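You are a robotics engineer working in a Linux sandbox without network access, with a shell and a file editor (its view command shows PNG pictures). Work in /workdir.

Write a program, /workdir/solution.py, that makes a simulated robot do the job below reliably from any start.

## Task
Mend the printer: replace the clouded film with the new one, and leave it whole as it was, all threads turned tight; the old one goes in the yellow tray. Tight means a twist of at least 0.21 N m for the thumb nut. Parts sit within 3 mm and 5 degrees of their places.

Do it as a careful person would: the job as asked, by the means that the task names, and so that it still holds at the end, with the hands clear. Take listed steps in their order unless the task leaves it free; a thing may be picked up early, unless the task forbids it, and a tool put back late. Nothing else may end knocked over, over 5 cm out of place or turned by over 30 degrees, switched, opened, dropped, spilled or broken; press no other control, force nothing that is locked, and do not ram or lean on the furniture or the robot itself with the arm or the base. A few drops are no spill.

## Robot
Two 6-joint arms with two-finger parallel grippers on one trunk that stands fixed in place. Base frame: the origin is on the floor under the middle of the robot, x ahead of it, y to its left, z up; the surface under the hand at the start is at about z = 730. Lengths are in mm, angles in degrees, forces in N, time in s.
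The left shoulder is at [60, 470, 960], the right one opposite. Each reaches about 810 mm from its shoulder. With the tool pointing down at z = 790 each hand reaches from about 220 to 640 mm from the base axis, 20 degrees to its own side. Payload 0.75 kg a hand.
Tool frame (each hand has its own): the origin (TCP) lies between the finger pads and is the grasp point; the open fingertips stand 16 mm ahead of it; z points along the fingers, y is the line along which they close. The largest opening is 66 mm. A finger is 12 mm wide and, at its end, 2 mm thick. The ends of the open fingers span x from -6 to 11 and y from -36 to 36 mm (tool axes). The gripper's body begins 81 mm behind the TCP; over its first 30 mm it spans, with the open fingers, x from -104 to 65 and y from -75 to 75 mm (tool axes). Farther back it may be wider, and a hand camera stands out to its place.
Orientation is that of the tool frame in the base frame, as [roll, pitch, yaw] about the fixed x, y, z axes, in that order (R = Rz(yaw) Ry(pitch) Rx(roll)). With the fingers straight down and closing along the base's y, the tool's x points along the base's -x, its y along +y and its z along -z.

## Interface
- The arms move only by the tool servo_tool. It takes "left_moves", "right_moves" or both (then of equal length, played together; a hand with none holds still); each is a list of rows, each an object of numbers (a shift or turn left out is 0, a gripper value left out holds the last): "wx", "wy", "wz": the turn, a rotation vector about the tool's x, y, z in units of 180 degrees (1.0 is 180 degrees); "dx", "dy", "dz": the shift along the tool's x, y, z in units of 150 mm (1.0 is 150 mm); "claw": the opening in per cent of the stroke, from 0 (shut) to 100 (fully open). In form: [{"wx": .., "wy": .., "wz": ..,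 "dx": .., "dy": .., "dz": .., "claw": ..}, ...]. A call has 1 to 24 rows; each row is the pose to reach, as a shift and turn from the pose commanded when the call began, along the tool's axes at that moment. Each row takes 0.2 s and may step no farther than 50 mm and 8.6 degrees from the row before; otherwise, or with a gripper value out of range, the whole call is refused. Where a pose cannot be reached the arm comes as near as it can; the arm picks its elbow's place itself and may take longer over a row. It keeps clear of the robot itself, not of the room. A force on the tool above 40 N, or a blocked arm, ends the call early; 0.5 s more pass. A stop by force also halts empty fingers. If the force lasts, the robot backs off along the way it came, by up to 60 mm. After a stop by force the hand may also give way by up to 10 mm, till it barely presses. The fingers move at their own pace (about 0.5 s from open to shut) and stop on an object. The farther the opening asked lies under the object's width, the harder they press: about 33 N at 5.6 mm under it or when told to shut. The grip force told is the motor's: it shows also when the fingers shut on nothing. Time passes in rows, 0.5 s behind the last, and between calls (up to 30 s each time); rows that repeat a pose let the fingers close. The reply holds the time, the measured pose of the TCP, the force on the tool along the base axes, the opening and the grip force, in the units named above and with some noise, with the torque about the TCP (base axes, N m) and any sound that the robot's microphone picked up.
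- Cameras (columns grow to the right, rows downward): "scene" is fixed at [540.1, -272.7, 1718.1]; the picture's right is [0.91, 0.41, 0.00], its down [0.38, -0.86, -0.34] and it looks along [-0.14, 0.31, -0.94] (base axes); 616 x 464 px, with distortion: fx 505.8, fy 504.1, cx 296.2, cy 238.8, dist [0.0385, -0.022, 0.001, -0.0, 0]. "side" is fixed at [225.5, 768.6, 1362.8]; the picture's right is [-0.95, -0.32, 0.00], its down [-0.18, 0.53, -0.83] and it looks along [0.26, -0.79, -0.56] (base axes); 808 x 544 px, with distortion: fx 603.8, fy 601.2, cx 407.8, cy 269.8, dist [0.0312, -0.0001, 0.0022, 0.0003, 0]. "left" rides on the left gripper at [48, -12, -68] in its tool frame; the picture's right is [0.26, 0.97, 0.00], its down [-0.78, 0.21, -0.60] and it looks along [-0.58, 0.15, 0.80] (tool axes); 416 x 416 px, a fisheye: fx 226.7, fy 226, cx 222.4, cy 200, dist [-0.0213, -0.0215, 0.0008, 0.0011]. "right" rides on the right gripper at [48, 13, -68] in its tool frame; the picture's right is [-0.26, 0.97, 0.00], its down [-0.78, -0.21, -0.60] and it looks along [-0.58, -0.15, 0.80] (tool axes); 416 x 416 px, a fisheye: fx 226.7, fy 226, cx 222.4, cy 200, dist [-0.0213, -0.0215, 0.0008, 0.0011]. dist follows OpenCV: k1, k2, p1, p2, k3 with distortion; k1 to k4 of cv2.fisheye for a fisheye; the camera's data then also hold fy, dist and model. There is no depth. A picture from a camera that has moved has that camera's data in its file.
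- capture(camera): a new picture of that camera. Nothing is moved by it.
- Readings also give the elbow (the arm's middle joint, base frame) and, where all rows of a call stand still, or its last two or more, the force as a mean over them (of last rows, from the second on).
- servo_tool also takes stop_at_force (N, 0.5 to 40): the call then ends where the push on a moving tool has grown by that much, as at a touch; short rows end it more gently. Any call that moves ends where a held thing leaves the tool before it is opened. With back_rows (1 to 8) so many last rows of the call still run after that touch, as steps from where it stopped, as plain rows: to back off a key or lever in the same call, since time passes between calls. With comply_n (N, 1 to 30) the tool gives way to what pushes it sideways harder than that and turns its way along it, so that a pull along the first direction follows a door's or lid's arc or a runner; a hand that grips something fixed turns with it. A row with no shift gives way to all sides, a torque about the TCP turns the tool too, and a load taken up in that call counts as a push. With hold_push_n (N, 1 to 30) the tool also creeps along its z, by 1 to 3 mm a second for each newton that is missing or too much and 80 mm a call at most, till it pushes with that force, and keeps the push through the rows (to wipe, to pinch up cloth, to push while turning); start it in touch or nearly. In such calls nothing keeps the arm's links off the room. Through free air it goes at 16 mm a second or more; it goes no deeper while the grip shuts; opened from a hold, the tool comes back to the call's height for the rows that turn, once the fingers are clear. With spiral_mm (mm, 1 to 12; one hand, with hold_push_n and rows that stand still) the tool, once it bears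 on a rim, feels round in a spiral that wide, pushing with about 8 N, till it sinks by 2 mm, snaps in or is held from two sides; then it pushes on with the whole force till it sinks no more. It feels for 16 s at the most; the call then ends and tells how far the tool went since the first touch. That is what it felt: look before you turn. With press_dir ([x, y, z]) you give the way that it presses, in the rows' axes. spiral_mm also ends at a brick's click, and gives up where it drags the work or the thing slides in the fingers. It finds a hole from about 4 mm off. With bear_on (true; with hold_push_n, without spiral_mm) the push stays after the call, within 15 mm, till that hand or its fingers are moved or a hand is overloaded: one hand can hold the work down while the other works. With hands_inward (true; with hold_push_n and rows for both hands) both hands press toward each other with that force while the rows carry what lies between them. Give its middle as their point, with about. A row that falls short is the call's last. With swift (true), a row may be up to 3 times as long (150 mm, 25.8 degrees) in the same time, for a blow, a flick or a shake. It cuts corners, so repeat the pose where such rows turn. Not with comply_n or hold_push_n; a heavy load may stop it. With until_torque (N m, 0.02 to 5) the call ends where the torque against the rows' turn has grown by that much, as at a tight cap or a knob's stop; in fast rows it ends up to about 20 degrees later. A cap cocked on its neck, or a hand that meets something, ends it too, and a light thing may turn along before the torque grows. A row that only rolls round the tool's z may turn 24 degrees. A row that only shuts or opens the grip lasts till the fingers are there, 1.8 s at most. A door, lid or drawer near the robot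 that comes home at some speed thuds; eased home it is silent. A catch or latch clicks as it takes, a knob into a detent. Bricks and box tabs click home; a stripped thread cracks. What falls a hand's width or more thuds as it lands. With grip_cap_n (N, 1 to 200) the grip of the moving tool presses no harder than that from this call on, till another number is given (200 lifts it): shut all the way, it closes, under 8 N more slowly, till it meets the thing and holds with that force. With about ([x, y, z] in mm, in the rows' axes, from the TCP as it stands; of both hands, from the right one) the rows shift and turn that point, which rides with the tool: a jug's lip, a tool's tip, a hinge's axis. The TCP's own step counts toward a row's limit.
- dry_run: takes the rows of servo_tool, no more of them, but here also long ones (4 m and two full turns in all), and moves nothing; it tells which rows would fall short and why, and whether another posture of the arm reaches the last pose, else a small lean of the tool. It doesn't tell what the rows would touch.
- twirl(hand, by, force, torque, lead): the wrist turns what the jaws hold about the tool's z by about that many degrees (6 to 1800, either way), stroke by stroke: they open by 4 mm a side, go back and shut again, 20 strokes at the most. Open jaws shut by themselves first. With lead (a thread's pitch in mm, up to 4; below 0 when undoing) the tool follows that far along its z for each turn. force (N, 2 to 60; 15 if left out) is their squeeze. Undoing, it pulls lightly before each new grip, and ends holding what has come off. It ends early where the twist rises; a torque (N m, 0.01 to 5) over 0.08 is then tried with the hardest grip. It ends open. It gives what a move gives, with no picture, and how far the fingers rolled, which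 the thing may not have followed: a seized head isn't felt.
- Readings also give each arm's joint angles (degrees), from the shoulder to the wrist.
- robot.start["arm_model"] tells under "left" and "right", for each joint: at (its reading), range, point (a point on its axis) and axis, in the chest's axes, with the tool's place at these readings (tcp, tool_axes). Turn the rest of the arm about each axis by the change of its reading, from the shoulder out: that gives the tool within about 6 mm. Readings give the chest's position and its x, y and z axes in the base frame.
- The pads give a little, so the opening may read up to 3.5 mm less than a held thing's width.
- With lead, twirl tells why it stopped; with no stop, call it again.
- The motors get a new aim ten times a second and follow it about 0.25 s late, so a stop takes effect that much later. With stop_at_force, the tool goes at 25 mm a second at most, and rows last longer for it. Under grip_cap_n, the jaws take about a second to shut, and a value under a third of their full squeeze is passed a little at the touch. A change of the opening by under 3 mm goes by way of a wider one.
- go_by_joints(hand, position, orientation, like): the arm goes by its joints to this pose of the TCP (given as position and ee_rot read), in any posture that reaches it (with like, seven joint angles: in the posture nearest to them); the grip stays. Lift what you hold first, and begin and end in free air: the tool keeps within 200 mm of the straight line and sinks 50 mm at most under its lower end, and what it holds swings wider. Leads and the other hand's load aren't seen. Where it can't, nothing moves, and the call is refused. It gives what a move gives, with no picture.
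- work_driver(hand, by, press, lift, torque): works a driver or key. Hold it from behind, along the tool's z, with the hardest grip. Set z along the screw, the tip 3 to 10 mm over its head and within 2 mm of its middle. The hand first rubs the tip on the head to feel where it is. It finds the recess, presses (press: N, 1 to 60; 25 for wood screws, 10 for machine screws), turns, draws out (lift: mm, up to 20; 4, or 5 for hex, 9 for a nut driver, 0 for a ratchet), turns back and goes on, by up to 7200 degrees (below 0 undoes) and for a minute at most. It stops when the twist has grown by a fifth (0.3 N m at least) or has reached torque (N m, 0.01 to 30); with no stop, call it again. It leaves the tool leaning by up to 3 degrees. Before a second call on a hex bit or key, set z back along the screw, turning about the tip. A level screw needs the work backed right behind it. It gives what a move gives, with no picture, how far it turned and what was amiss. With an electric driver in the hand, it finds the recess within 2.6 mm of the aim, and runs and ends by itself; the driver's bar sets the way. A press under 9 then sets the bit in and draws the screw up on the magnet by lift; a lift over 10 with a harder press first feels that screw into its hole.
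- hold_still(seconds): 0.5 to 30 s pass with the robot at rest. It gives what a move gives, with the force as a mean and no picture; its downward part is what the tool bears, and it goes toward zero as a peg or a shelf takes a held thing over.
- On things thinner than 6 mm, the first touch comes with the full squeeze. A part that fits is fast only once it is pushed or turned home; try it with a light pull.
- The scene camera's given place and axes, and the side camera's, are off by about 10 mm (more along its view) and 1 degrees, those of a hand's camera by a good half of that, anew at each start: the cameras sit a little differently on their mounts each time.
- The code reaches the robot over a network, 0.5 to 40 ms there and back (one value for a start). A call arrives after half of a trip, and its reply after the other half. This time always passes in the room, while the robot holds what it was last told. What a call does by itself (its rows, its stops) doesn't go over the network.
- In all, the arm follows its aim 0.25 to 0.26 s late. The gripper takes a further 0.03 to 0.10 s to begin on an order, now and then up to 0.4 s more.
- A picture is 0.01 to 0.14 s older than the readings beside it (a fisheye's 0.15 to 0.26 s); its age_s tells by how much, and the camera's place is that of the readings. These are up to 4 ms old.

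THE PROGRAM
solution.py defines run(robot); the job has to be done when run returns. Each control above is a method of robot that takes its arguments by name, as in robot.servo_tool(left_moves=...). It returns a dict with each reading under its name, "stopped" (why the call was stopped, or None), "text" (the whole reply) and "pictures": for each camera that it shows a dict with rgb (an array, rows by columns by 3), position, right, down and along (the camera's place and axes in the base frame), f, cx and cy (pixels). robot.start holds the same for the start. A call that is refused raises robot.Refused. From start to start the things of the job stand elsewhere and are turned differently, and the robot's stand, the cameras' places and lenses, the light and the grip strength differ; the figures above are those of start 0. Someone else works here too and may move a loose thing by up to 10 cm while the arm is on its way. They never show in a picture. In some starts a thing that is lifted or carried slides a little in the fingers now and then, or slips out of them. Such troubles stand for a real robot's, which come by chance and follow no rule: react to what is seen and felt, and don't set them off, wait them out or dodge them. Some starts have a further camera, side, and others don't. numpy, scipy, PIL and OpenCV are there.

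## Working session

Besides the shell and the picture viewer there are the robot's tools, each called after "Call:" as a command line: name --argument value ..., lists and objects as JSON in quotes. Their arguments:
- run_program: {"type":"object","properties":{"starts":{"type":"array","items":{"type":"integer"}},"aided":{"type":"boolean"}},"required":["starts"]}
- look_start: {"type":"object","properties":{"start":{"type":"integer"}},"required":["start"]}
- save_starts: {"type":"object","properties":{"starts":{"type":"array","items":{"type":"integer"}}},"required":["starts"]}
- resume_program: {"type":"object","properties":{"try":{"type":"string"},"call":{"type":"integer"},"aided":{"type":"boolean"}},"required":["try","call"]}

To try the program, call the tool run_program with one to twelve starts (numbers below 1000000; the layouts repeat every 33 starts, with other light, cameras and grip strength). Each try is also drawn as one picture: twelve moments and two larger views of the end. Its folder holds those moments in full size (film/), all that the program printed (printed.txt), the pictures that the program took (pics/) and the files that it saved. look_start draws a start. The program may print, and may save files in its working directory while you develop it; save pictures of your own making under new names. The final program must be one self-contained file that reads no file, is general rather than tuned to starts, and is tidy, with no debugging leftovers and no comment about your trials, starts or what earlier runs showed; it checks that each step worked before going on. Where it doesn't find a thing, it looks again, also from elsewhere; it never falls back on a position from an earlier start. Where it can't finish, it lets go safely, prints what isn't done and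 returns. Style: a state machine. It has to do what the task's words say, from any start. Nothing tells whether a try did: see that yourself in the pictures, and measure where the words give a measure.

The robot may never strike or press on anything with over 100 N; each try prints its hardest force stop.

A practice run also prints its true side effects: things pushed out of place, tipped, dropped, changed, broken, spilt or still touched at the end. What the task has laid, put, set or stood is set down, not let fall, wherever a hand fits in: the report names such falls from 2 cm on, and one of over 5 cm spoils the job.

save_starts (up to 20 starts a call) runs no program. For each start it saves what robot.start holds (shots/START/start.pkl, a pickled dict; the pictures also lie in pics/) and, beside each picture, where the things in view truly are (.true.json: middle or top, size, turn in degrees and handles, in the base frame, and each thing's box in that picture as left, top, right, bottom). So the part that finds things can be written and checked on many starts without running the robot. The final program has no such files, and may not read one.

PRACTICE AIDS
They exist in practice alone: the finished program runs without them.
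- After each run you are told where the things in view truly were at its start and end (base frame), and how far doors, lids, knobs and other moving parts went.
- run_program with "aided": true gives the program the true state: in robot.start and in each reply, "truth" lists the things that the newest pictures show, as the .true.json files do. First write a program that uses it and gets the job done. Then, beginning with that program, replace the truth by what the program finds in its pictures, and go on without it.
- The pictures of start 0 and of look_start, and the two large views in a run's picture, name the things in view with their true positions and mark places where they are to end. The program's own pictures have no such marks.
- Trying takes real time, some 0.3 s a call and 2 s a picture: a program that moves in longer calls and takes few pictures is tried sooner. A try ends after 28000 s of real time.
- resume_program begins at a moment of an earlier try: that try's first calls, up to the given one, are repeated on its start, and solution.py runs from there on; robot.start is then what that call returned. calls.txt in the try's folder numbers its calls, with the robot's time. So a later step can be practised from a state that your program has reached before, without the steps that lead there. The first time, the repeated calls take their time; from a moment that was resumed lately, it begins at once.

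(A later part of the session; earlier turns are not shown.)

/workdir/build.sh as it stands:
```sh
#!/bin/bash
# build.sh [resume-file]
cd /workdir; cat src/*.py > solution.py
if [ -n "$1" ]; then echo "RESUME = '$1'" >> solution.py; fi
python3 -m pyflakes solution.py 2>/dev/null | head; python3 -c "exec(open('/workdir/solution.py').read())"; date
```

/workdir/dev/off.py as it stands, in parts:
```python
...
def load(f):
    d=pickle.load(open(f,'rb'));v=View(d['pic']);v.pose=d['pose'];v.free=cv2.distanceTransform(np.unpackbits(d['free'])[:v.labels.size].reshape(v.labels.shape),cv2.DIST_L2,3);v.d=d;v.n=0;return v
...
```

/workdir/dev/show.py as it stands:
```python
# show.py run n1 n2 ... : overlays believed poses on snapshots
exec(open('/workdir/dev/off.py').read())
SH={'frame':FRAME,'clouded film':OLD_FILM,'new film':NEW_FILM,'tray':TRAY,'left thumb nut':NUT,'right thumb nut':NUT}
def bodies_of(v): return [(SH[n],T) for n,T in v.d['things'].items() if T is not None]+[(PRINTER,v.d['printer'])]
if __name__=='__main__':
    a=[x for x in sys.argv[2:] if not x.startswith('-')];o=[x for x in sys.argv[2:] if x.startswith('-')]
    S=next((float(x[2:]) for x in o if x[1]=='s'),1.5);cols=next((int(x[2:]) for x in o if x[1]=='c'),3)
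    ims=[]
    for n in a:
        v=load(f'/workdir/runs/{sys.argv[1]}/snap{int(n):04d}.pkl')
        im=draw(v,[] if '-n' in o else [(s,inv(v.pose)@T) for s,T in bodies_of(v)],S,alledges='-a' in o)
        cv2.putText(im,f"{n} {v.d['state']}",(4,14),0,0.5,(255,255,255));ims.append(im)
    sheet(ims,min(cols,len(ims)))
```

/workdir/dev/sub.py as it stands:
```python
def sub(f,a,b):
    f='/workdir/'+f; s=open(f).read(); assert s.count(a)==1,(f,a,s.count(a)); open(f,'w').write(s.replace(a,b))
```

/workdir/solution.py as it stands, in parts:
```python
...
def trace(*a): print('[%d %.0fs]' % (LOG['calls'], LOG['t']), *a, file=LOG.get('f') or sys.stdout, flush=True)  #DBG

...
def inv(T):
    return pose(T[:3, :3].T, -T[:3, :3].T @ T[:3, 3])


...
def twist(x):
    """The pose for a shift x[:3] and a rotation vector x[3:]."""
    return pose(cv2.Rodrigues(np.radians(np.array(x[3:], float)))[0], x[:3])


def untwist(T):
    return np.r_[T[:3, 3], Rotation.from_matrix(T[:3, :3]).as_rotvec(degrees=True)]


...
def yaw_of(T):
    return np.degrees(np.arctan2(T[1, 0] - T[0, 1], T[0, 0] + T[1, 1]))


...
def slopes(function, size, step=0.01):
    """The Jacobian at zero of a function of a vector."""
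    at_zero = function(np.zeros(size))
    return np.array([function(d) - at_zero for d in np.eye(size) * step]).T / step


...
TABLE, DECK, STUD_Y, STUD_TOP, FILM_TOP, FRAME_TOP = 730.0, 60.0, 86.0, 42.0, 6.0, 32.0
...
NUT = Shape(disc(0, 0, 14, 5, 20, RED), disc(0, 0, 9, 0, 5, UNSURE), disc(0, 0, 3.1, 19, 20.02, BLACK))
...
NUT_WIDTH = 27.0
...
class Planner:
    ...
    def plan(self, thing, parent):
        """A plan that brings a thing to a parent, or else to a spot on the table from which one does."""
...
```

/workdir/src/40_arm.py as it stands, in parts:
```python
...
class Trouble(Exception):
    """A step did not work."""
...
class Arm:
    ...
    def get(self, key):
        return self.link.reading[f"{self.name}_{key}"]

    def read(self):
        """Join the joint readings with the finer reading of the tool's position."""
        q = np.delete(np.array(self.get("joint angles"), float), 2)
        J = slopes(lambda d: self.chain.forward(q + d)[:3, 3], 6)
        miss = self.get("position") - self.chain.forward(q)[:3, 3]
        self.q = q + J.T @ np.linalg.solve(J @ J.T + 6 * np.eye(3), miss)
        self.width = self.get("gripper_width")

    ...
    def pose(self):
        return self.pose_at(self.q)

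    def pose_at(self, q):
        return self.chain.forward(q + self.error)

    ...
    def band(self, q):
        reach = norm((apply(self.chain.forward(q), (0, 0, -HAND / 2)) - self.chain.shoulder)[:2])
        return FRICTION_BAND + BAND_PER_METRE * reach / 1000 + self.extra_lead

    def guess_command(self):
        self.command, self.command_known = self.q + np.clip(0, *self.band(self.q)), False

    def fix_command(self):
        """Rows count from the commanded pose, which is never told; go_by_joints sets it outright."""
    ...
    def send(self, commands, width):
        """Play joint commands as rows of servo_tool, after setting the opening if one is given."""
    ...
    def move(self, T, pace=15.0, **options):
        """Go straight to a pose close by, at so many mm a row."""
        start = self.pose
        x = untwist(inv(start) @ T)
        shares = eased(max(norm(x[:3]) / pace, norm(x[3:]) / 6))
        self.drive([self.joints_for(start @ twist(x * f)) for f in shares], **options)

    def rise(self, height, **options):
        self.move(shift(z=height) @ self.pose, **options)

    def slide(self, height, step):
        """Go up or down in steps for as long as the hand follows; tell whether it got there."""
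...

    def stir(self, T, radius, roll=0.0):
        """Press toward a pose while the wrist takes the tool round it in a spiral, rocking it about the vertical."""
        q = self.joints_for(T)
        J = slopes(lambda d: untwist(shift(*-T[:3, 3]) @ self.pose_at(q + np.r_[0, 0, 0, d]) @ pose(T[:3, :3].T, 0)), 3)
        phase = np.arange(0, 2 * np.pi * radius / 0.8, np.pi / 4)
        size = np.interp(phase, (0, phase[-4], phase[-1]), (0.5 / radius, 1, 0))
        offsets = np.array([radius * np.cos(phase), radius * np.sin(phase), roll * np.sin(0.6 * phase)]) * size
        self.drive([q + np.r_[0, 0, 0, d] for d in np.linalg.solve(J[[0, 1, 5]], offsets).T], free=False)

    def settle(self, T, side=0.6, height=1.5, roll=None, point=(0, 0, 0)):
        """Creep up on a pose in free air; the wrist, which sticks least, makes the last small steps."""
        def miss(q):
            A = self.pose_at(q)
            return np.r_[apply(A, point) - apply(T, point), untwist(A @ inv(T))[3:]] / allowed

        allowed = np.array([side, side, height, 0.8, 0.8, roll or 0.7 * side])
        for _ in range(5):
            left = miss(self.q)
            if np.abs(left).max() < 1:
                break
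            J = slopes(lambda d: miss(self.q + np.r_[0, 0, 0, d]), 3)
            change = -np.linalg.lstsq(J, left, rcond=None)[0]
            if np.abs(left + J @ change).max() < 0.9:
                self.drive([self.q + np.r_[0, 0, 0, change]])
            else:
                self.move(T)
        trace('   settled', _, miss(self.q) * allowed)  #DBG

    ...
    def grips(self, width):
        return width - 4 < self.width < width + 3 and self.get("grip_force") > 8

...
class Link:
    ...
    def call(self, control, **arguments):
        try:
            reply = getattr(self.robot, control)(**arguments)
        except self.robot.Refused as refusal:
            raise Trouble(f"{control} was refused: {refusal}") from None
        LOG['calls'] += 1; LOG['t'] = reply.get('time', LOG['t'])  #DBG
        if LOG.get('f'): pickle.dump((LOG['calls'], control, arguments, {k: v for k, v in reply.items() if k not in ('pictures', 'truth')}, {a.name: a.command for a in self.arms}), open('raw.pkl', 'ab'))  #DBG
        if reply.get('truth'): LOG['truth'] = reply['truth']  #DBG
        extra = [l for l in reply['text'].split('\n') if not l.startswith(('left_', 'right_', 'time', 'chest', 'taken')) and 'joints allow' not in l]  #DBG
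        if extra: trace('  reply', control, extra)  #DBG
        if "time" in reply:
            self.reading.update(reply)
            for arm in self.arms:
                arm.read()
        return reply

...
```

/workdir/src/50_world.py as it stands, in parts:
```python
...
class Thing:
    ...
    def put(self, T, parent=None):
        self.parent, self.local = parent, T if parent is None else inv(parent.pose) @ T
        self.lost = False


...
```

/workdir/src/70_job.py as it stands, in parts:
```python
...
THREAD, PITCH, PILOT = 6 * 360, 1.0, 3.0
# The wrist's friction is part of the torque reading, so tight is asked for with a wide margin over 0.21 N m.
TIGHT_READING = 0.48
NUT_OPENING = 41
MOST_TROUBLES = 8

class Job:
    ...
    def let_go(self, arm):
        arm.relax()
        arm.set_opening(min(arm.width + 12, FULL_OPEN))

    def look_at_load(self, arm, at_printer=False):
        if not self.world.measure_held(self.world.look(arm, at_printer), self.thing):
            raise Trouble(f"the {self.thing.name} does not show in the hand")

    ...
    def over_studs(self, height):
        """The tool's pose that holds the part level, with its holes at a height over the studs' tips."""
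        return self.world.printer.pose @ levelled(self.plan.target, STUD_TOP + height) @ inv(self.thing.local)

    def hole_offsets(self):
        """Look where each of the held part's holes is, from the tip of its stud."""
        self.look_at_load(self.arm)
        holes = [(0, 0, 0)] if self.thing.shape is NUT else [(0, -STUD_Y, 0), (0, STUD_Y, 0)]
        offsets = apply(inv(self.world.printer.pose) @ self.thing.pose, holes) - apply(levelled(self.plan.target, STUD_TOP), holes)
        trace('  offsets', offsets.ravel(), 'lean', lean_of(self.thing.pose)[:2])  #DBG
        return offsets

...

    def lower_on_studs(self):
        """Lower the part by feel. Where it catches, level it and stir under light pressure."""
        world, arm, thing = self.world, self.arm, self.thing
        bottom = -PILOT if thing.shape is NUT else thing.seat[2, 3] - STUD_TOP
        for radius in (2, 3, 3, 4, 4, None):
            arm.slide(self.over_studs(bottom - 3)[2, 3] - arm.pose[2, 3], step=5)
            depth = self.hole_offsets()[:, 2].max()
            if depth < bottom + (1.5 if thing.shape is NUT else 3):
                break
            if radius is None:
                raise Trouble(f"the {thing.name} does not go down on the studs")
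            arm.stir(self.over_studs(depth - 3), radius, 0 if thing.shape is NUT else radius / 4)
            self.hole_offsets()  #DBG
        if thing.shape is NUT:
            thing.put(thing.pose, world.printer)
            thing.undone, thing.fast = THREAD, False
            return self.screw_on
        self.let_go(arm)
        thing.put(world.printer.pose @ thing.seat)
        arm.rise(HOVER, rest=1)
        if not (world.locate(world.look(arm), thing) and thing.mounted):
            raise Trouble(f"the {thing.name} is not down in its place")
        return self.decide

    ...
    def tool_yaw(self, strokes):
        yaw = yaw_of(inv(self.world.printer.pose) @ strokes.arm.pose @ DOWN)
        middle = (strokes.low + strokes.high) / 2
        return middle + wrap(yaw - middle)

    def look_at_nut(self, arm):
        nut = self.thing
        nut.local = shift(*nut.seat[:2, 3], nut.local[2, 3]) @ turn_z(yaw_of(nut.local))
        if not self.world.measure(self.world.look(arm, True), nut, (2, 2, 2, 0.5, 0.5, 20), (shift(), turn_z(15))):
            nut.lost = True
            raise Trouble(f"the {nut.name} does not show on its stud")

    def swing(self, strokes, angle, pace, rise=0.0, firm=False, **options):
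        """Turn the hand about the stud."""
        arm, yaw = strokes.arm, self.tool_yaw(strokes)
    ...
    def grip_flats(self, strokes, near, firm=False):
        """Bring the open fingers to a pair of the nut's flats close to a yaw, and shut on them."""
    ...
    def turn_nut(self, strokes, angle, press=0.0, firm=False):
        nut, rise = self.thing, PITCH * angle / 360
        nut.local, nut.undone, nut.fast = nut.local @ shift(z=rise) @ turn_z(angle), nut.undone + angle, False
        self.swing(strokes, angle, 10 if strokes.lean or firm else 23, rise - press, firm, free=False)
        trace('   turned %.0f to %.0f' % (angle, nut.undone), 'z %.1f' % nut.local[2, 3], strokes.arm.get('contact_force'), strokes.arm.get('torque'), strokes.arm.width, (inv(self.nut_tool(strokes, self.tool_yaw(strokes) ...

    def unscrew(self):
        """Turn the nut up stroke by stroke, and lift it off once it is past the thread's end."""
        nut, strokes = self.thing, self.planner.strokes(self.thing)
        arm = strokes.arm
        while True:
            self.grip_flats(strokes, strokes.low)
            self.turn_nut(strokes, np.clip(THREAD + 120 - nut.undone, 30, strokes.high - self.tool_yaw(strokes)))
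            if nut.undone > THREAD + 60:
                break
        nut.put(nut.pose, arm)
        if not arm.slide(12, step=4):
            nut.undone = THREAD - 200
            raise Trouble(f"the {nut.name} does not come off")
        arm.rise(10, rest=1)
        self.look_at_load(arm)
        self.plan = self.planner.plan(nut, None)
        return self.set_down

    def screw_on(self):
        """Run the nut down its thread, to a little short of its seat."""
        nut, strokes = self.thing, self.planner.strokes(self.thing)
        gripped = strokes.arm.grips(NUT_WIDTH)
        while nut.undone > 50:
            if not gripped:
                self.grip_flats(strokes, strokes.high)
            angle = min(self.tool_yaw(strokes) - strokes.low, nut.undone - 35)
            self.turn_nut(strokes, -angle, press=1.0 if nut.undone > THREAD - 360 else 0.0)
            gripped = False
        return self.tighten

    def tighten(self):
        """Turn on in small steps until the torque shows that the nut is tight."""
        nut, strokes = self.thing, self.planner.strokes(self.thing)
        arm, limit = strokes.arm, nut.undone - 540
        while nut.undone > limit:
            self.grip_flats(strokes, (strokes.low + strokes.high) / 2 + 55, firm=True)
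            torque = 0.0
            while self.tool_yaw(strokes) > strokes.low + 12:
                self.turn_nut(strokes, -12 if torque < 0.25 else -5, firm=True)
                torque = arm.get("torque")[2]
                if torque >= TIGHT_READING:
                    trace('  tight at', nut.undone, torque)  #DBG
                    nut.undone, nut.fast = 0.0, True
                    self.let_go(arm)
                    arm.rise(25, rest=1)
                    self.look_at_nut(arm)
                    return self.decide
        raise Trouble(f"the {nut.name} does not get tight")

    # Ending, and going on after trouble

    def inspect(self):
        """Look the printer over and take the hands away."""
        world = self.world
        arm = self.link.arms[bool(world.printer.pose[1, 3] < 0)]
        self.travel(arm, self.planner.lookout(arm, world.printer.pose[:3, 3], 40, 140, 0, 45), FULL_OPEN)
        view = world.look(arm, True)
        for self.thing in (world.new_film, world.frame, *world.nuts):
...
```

```bash
cd /workdir && grep -h "reply" runs/020_start40/log.txt runs/020_start16/log.txt runs/020_start5/log.txt| grep -v "\['stops so far" | cut -c1-330; grep "measure\|EXP" runs/020_start5/log.txt | tail -22 | cut -c1-150; n=$(grep "EXP trouble" runs/020_start5/log.txt | head -1 | sed 's/.\([0-9]*\).*/\1/'); m=$(grep "EXP trouble" runs/020_start40/log.txt | head -1 | sed 's/.\([0-9]*\).*/\1/'); python3 dev/show.py 020_start5 $n -s1.3; cp tmp/m.png tmp/a.png;  python3 dev/show.py 020_start40 $m -s1.3; python3 -c "
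import cv2,numpy as np
cv2.imwrite('tmp/m.png',np.hstack([cv2.imread('tmp/a.png'),cv2.imread('tmp/m.png')])[:400])"
```

```text
[229 290s]   reply servo_tool ['the right tool went since the first touch: [0.1, 0.0, -0.2]', 'stops so far: 1, the hardest at 40 N', 'stopped in row 2 (right hand): the force on the tool passed its limit at 40 N (the readings are from after the stop); the commanded pose is now the measured one']
[271 342s]   reply servo_tool ['the right tool went since the first touch: [-2.5, -4.3, -4.1]', 'stops so far: 1, the hardest at 40 N', 'stopped in row 2 (right hand): it sank and bears again, or is held from two sides; the commanded pose is now the measured one']
[264 321s]   reply servo_tool ['the left tool went since the first touch: [-0.2, 0.9, -2.6]', 'stops so far: 1, the hardest at 40 N', 'stopped in row 2 (left hand): the force on the tool passed its limit at 40 N (the readings are from after the stop); the commanded pose is now the measured one']
[308 368s]   reply servo_tool ['the left tool went since the first touch: [-0.9, 0.1, -3.1]', 'stops so far: 2, the hardest at 40 N', 'stopped in row 2 (left hand): the force on the tool passed its limit at 40 N (the readings are from after the stop); the commanded pose is now the measured one']
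[196 230s]   reply servo_tool ['the right tool went since the first touch: [-0.4, -2.9, -3.6]', 'stopped in row 2 (right hand): it sank and bears again, or is held from two sides; the commanded pose is now the measured one']
[237 280s]   reply servo_tool ['the right tool went since the first touch: [-3.5, -4.2, -3.6]', 'stopped in row 2 (right hand): it sank and bears again, or is held from two sides; the commanded pose is now the measured one']
[277 333s]   reply servo_tool ['the right tool went since the first touch: [-1.2, -3.9, -3.7]', 'stopped in row 2 (right hand): it sank and bears again, or is held from two sides; the commanded pose is now the measured one']
[238 280s] EXP  F [-2.9, -3.5, 0.3] [ 0.59 -0.33 -3.5 ]
[240 282s]   measure right thumb nut q 1.00 53 [-0.07  0.01  0.1   0.04  0.09 -0.08] err [ 1.9 -0.3  0.2] 0 tilt 0
[241 282s] EXP spiral [1.44 1.11 3.39] -> [ 0.68 -0.32 -3.36] [382.0, -61.0, 838.0] dt 14
[246 287s]   measure right thumb nut q 1.00 55 [ 0.1  -0.08 -0.04 -0.18 -0.18 -0.19] err [ 1.4 -0.5  0.5] 0 tilt 1
[251 291s]   measure right thumb nut q 1.00 55 [-0.   -0.05 -0.12 -0.02  0.18 -0.02] err [1.2 0.3 0.4] -0 tilt 1
[260 298s]   measure right thumb nut q 1.00 54 [-0.15  0.15  0.01  0.4   0.6  -0.18] err [ 1.5 -0.5  0.1] -0 tilt 0
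[263 309s]   measure right thumb nut q 1.00 54 [-0.07  0.    0.13 -0.14 -0.01 -0.  ] err [ 0.9 -0.3  0.6] -1 tilt 1
[264 309s] EXP stir [ 0.68 -0.37 -3.34] -> [ 1.17 -0.09 -2.9 ] [383.0, -61.0, 838.0] dt 13
[269 314s]   measure right thumb nut q 1.00 52 [ 0.08 -0.11 -0.01 -0.22 -0.18 -0.04] err [ 1.  -0.4  0.8] 0 tilt 1
[272 316s]   measure right thumb nut q 1.00 55 [ 0.02 -0.03 -0.14 -0.07  0.11  0.05] err [ 1.2 -0.4  0.1] -0 tilt 1
[276 319s]   measure right thumb nut q 1.00 54 [-0.07  0.03  0.01  0.17  0.28  0.08] err [1.4 0.3 1. ] -0 tilt 1
[277 333s]   reply servo_tool ['the right tool went since the first touch: [-1.2, -3.9, -3.7]', 'stopped in row 2 (right hand): it sank and bears agai
[278 333s]   measure right thumb nut q 1.00 48 [ 0.49  0.09  0.32 -0.14 -2.55  0.3 ] err [ 1.1 -0.6  0. ] -1 tilt 0
[278 333s] EXP  F [-5.0, -7.9, -4.0] [ 0.51 -0.33 -3.47]
[280 334s]   measure right thumb nut q 1.00 11 [-0.21  0.    0.08  0.21  0.39 -0.04] err [1.1 0.5 0. ] -1 tilt 0
[280 334s] EXP trouble the right thumb nut does not show in the hand
[283 336s]   measure right thumb nut q 1.00 11 [-0.23  0.    0.31  0.06  0.04 -0.  ] err [1.5 0.  0.6] -1 tilt 1
[283 336s] EXP trouble the right thumb nut does not show in the hand
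[286 339s]   measure right thumb nut q 1.00 11 [-0.18  0.02  0.34  0.05 -0.13 -0.01] err [1.1 0.3 0.5] -1 tilt 1
[286 339s] EXP trouble the right thumb nut does not show in the hand
[289 342s]   measure right thumb nut q 1.00 10 [-0.11 -0.01  0.24  0.06 -0.06 -0.02] err [1.6 0.1 0.6] -0 tilt 1
[289 342s] EXP trouble the right thumb nut does not show in the hand
```

View /workdir/tmp/m.png

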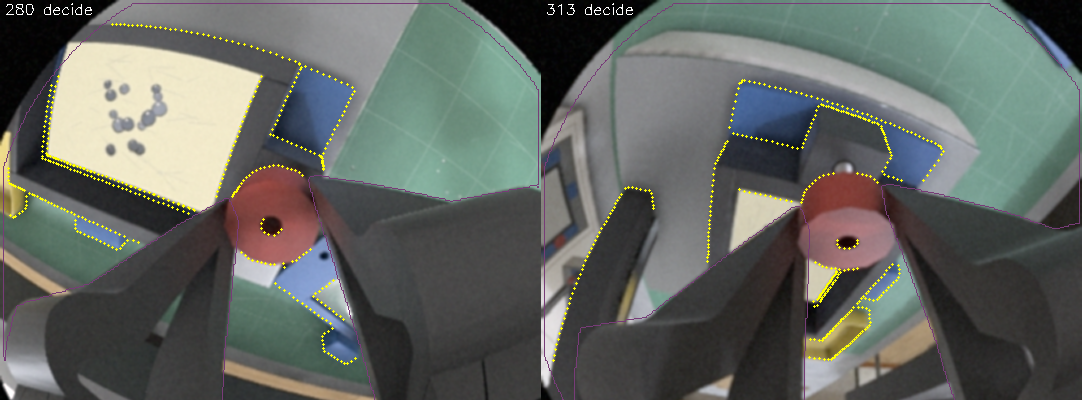

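```bash
cd /workdir && export OMP_NUM_THREADS=1 OPENBLAS_NUM_THREADS=1 && python3 -c "
import pickle,numpy as np
for n in (196,240,269,280):
    import glob
    f=[g for g in sorted(glob.glob('runs/020_start5/snap*.pkl')) if int(g[-8:-4])>=n][0]
    R=pickle.load(open(f,'rb'))['things']['right thumb nut'][:3,:3];print(n,np.abs(R@R.T-np.eye(3)).max())
"; cat > tmp/e.py <<'EOF'
exec(open('/workdir/dev/sub.py').read())
sub('src/50_world.py',"self.parent, self.local = parent, T if parent is None else inv(parent.pose) @ T","self.parent, self.local = parent, twist(untwist(T if parent is None else inv(parent.pose) @ T))")
s=open('/workdir/src/40_arm.py').read()
a=s.index("    def stir(self");b=s.index("    def settle(self")
s=s[:a]+'''    def stir(self, T, radius, roll=0.0):
        """Keep pressing while the wrist takes the tool round a pose in a spiral, rocking it about the vertical."""
        start = self.pose

        def offset(A):
            return np.r_[(A - start)[:2, 3], yaw_of(A @ inv(start))]

        phase = np.arange(0, 7 * radius, np.pi / 4)
        size = np.interp(phase, (0, phase[-4], phase[-1]), (1 / radius, 1, 0))
        spiral = np.array([radius * np.cos(phase), radius * np.sin(phase), roll * np.sin(0.6 * phase)]) * size
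        J = slopes(lambda d: offset(self.pose_at(self.q + np.r_[0, 0, 0, d])), 3)
        turns = np.linalg.solve(J, spiral + offset(T)[:, None]).T
        leads = np.where(np.diff(turns, axis=0, prepend=0) < 0, *self.band(self.q)[:, 3:])
        self.send([np.r_[self.command[:3], wrist] for wrist in self.q[3:] + turns + leads], None)

    def feel_for_hole(self):
        """The robot's own search, which presses harder than stir."""
        self.link.call("servo_tool", hold_push_n=4, spiral_mm=4, press_dir=(-self.pose[2, :3]).tolist(),
                       **{self.name + "_moves": [{"dz": 0}] * 2})
        self.guess_command()
        self.fix_command()

'''+s[b:]
s=s.replace("'chest', 'taken')","'chest', 'taken', 'stops so')")
open('/workdir/src/40_arm.py','w').write(s)
s=open('/workdir/src/70_job.py').read()
a=s.index("    def lower_on_studs(self");b=s.index("        if thing.shape is NUT:\n            thing.put(thing.pose, world.printer)")
s=s[:a]+'''    def lower_on_studs(self):
        """Lower the part by feel. Where it catches, stir it; where that fails, back off and aim again."""
        world, arm, thing = self.world, self.arm, self.thing
        is_nut = thing.shape is NUT
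        bottom = -PILOT if is_nut else thing.seat[2, 3] - STUD_TOP
        for attempt in range(7):
            arm.slide(self.over_studs(bottom - 3)[2, 3] - arm.pose[2, 3], step=5)
            depth = self.hole_offsets()[:, 2].max()
            if depth < bottom + (1.5 if is_nut else 3):
                break
            trace('  caught', attempt)  #DBG
            if attempt % 2:
                arm.move(self.over_studs(depth + 5), free=False)
                arm.settle(self.over_studs(depth + 3), height=2, point=thing.local[:3, 3])
            elif is_nut and attempt > 2:
                arm.feel_for_hole()
            else:
                arm.stir(self.over_studs(depth), *((5, 0) if is_nut else (4, 1)))
        else:
            raise Trouble(f"the {thing.name} does not go down on the studs")
'''+s[b:].replace("if thing.shape is NUT:\n            thing.put(thing.pose, world.printer)","if is_nut:\n            thing.put(thing.pose, world.printer)")
a=s.index("    def unscrew(self");b=s.index("    # Ending, and going")
s=s[:a]+'''    def unscrew(self):
        """Turn the nut up stroke by stroke, and lift it off once it is past the thread's end."""
        nut, strokes = self.thing, self.planner.strokes(self.thing)
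        arm = strokes.arm
        for _ in range(MOST_STROKES):
            self.grip_flats(strokes, strokes.low)
            self.turn_nut(strokes, np.clip(THREAD + 120 - nut.undone, 30, strokes.high - self.tool_yaw(strokes)))
            if nut.undone > THREAD + 60:
                break
        else:
            raise Trouble(f"the {nut.name} does not come up its thread")
        nut.put(nut.pose, arm)
        if not arm.slide(12, step=4):
            nut.undone = THREAD - 200
            raise Trouble(f"the {nut.name} does not come off")
        arm.rise(10, rest=1)
        self.look_at_load(arm)
        self.plan = self.planner.plan(nut, None)
        return self.set_down

    def screw_on(self):
        """Run the nut down its thread, to a little short of its seat."""
        nut, strokes = self.thing, self.planner.strokes(self.thing)
        for stroke in range(MOST_STROKES):
            if nut.undone < 60:
                return self.tighten
            if stroke or not strokes.arm.grips(NUT_WIDTH):
                self.grip_flats(strokes, strokes.high)
            angle = min(self.tool_yaw(strokes) - strokes.low, nut.undone - 30)
            self.turn_nut(strokes, -angle, press=1.0 if nut.undone > THREAD - 540 else 0.0)
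        raise Trouble(f"the {nut.name} does not go down its thread")

    def tighten(self):
        """Turn on in small steps until the torque is high, or stays up while the fingers slip."""
        nut, strokes = self.thing, self.planner.strokes(self.thing)
        arm = strokes.arm
        for _ in range(4):
            self.grip_flats(strokes, (strokes.low + strokes.high) / 2 + 55, firm=True)
            torques = [0.0]
            while self.tool_yaw(strokes) > strokes.low + 10 and len(torques) < 40:
                self.turn_nut(strokes, -10 if torques[-1] < 0.25 else -5, firm=True)
                torques.append(arm.get("torque")[2] - LEAN_FRICTION * strokes.lean)
                if np.mean(torques[-2:]) > TIGHT_READING or min(torques[-7:]) > SLIP_READING:
                    trace('  tight at', nut.undone, np.array(torques))  #DBG
                    nut.undone, nut.fast = 0.0, True
                    self.let_go(arm)
                    arm.rise(25, rest=1)
                    self.look_at_nut(arm)
                    return self.decide
        raise Trouble(f"the {nut.name} does not get tight")

'''+s[b:]
s=s.replace('''TIGHT_READING = 0.48
''','''TIGHT_READING, SLIP_READING, LEAN_FRICTION = 0.46, 0.31, 0.003
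''').replace("MOST_TROUBLES = 8","MOST_STROKES, MOST_TROUBLES = 30, 8")
s=s.replace('''            raise Trouble(f"the {nut.name} does not show on its stud")
''','''            raise Trouble(f"the {nut.name} does not show on its stud")
        gap = nut.local[2, 3] - FRAME_TOP
        nut.undone = np.clip(nut.undone, 360 * (gap - 2) / PITCH, 360 * (gap + 2) / PITCH)
''').replace('''    def look_at_nut(self, arm):
''','''    def look_at_nut(self, arm):
        """See how the nut is turned, and check the count of its turns against its height."""
''')
open('/workdir/src/70_job.py','w').write(s)
EOF
python3 tmp/e.py; ./build.sh; echo "STOP_AFTER=2" >> solution.py; python3 dev/fake.py 24 10 | cut -c1-200
```

```text
196 3.8324898810060404e-13
240 2.2643162234103897e-08
269 5.444321702685606e-06
280 0.00045262481499286356
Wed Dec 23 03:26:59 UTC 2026
The new film is in, both thumb nuts are tight, and the clouded film lies in the tray.
24 [483.  75.] sim 662 cpu 6 [('l', 0, 336), ('r', 30, 132)] [('l', -15, 0, -189, 150, 120), ('r', -15, 30, -45, -165, 90), ('l', -90, 0, -162, 0, 0), ('l', -90, 0), ('r', -90, -30), ('l', -90, 0)]
The new film is in, both thumb nuts are tight, and the clouded film lies in the tray.
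10 [483. -75.] sim 653 cpu 6 [('l', 30, 132), ('r', 0, 336)] [('l', -105, 30, -117, 120, 90), ('r', 75, 0, 63, -195, 90), ('r', 90, 0, -162, -30, 0), ('l', -90, 30), ('r', -90, 0), ('r', 90, 0)]
```

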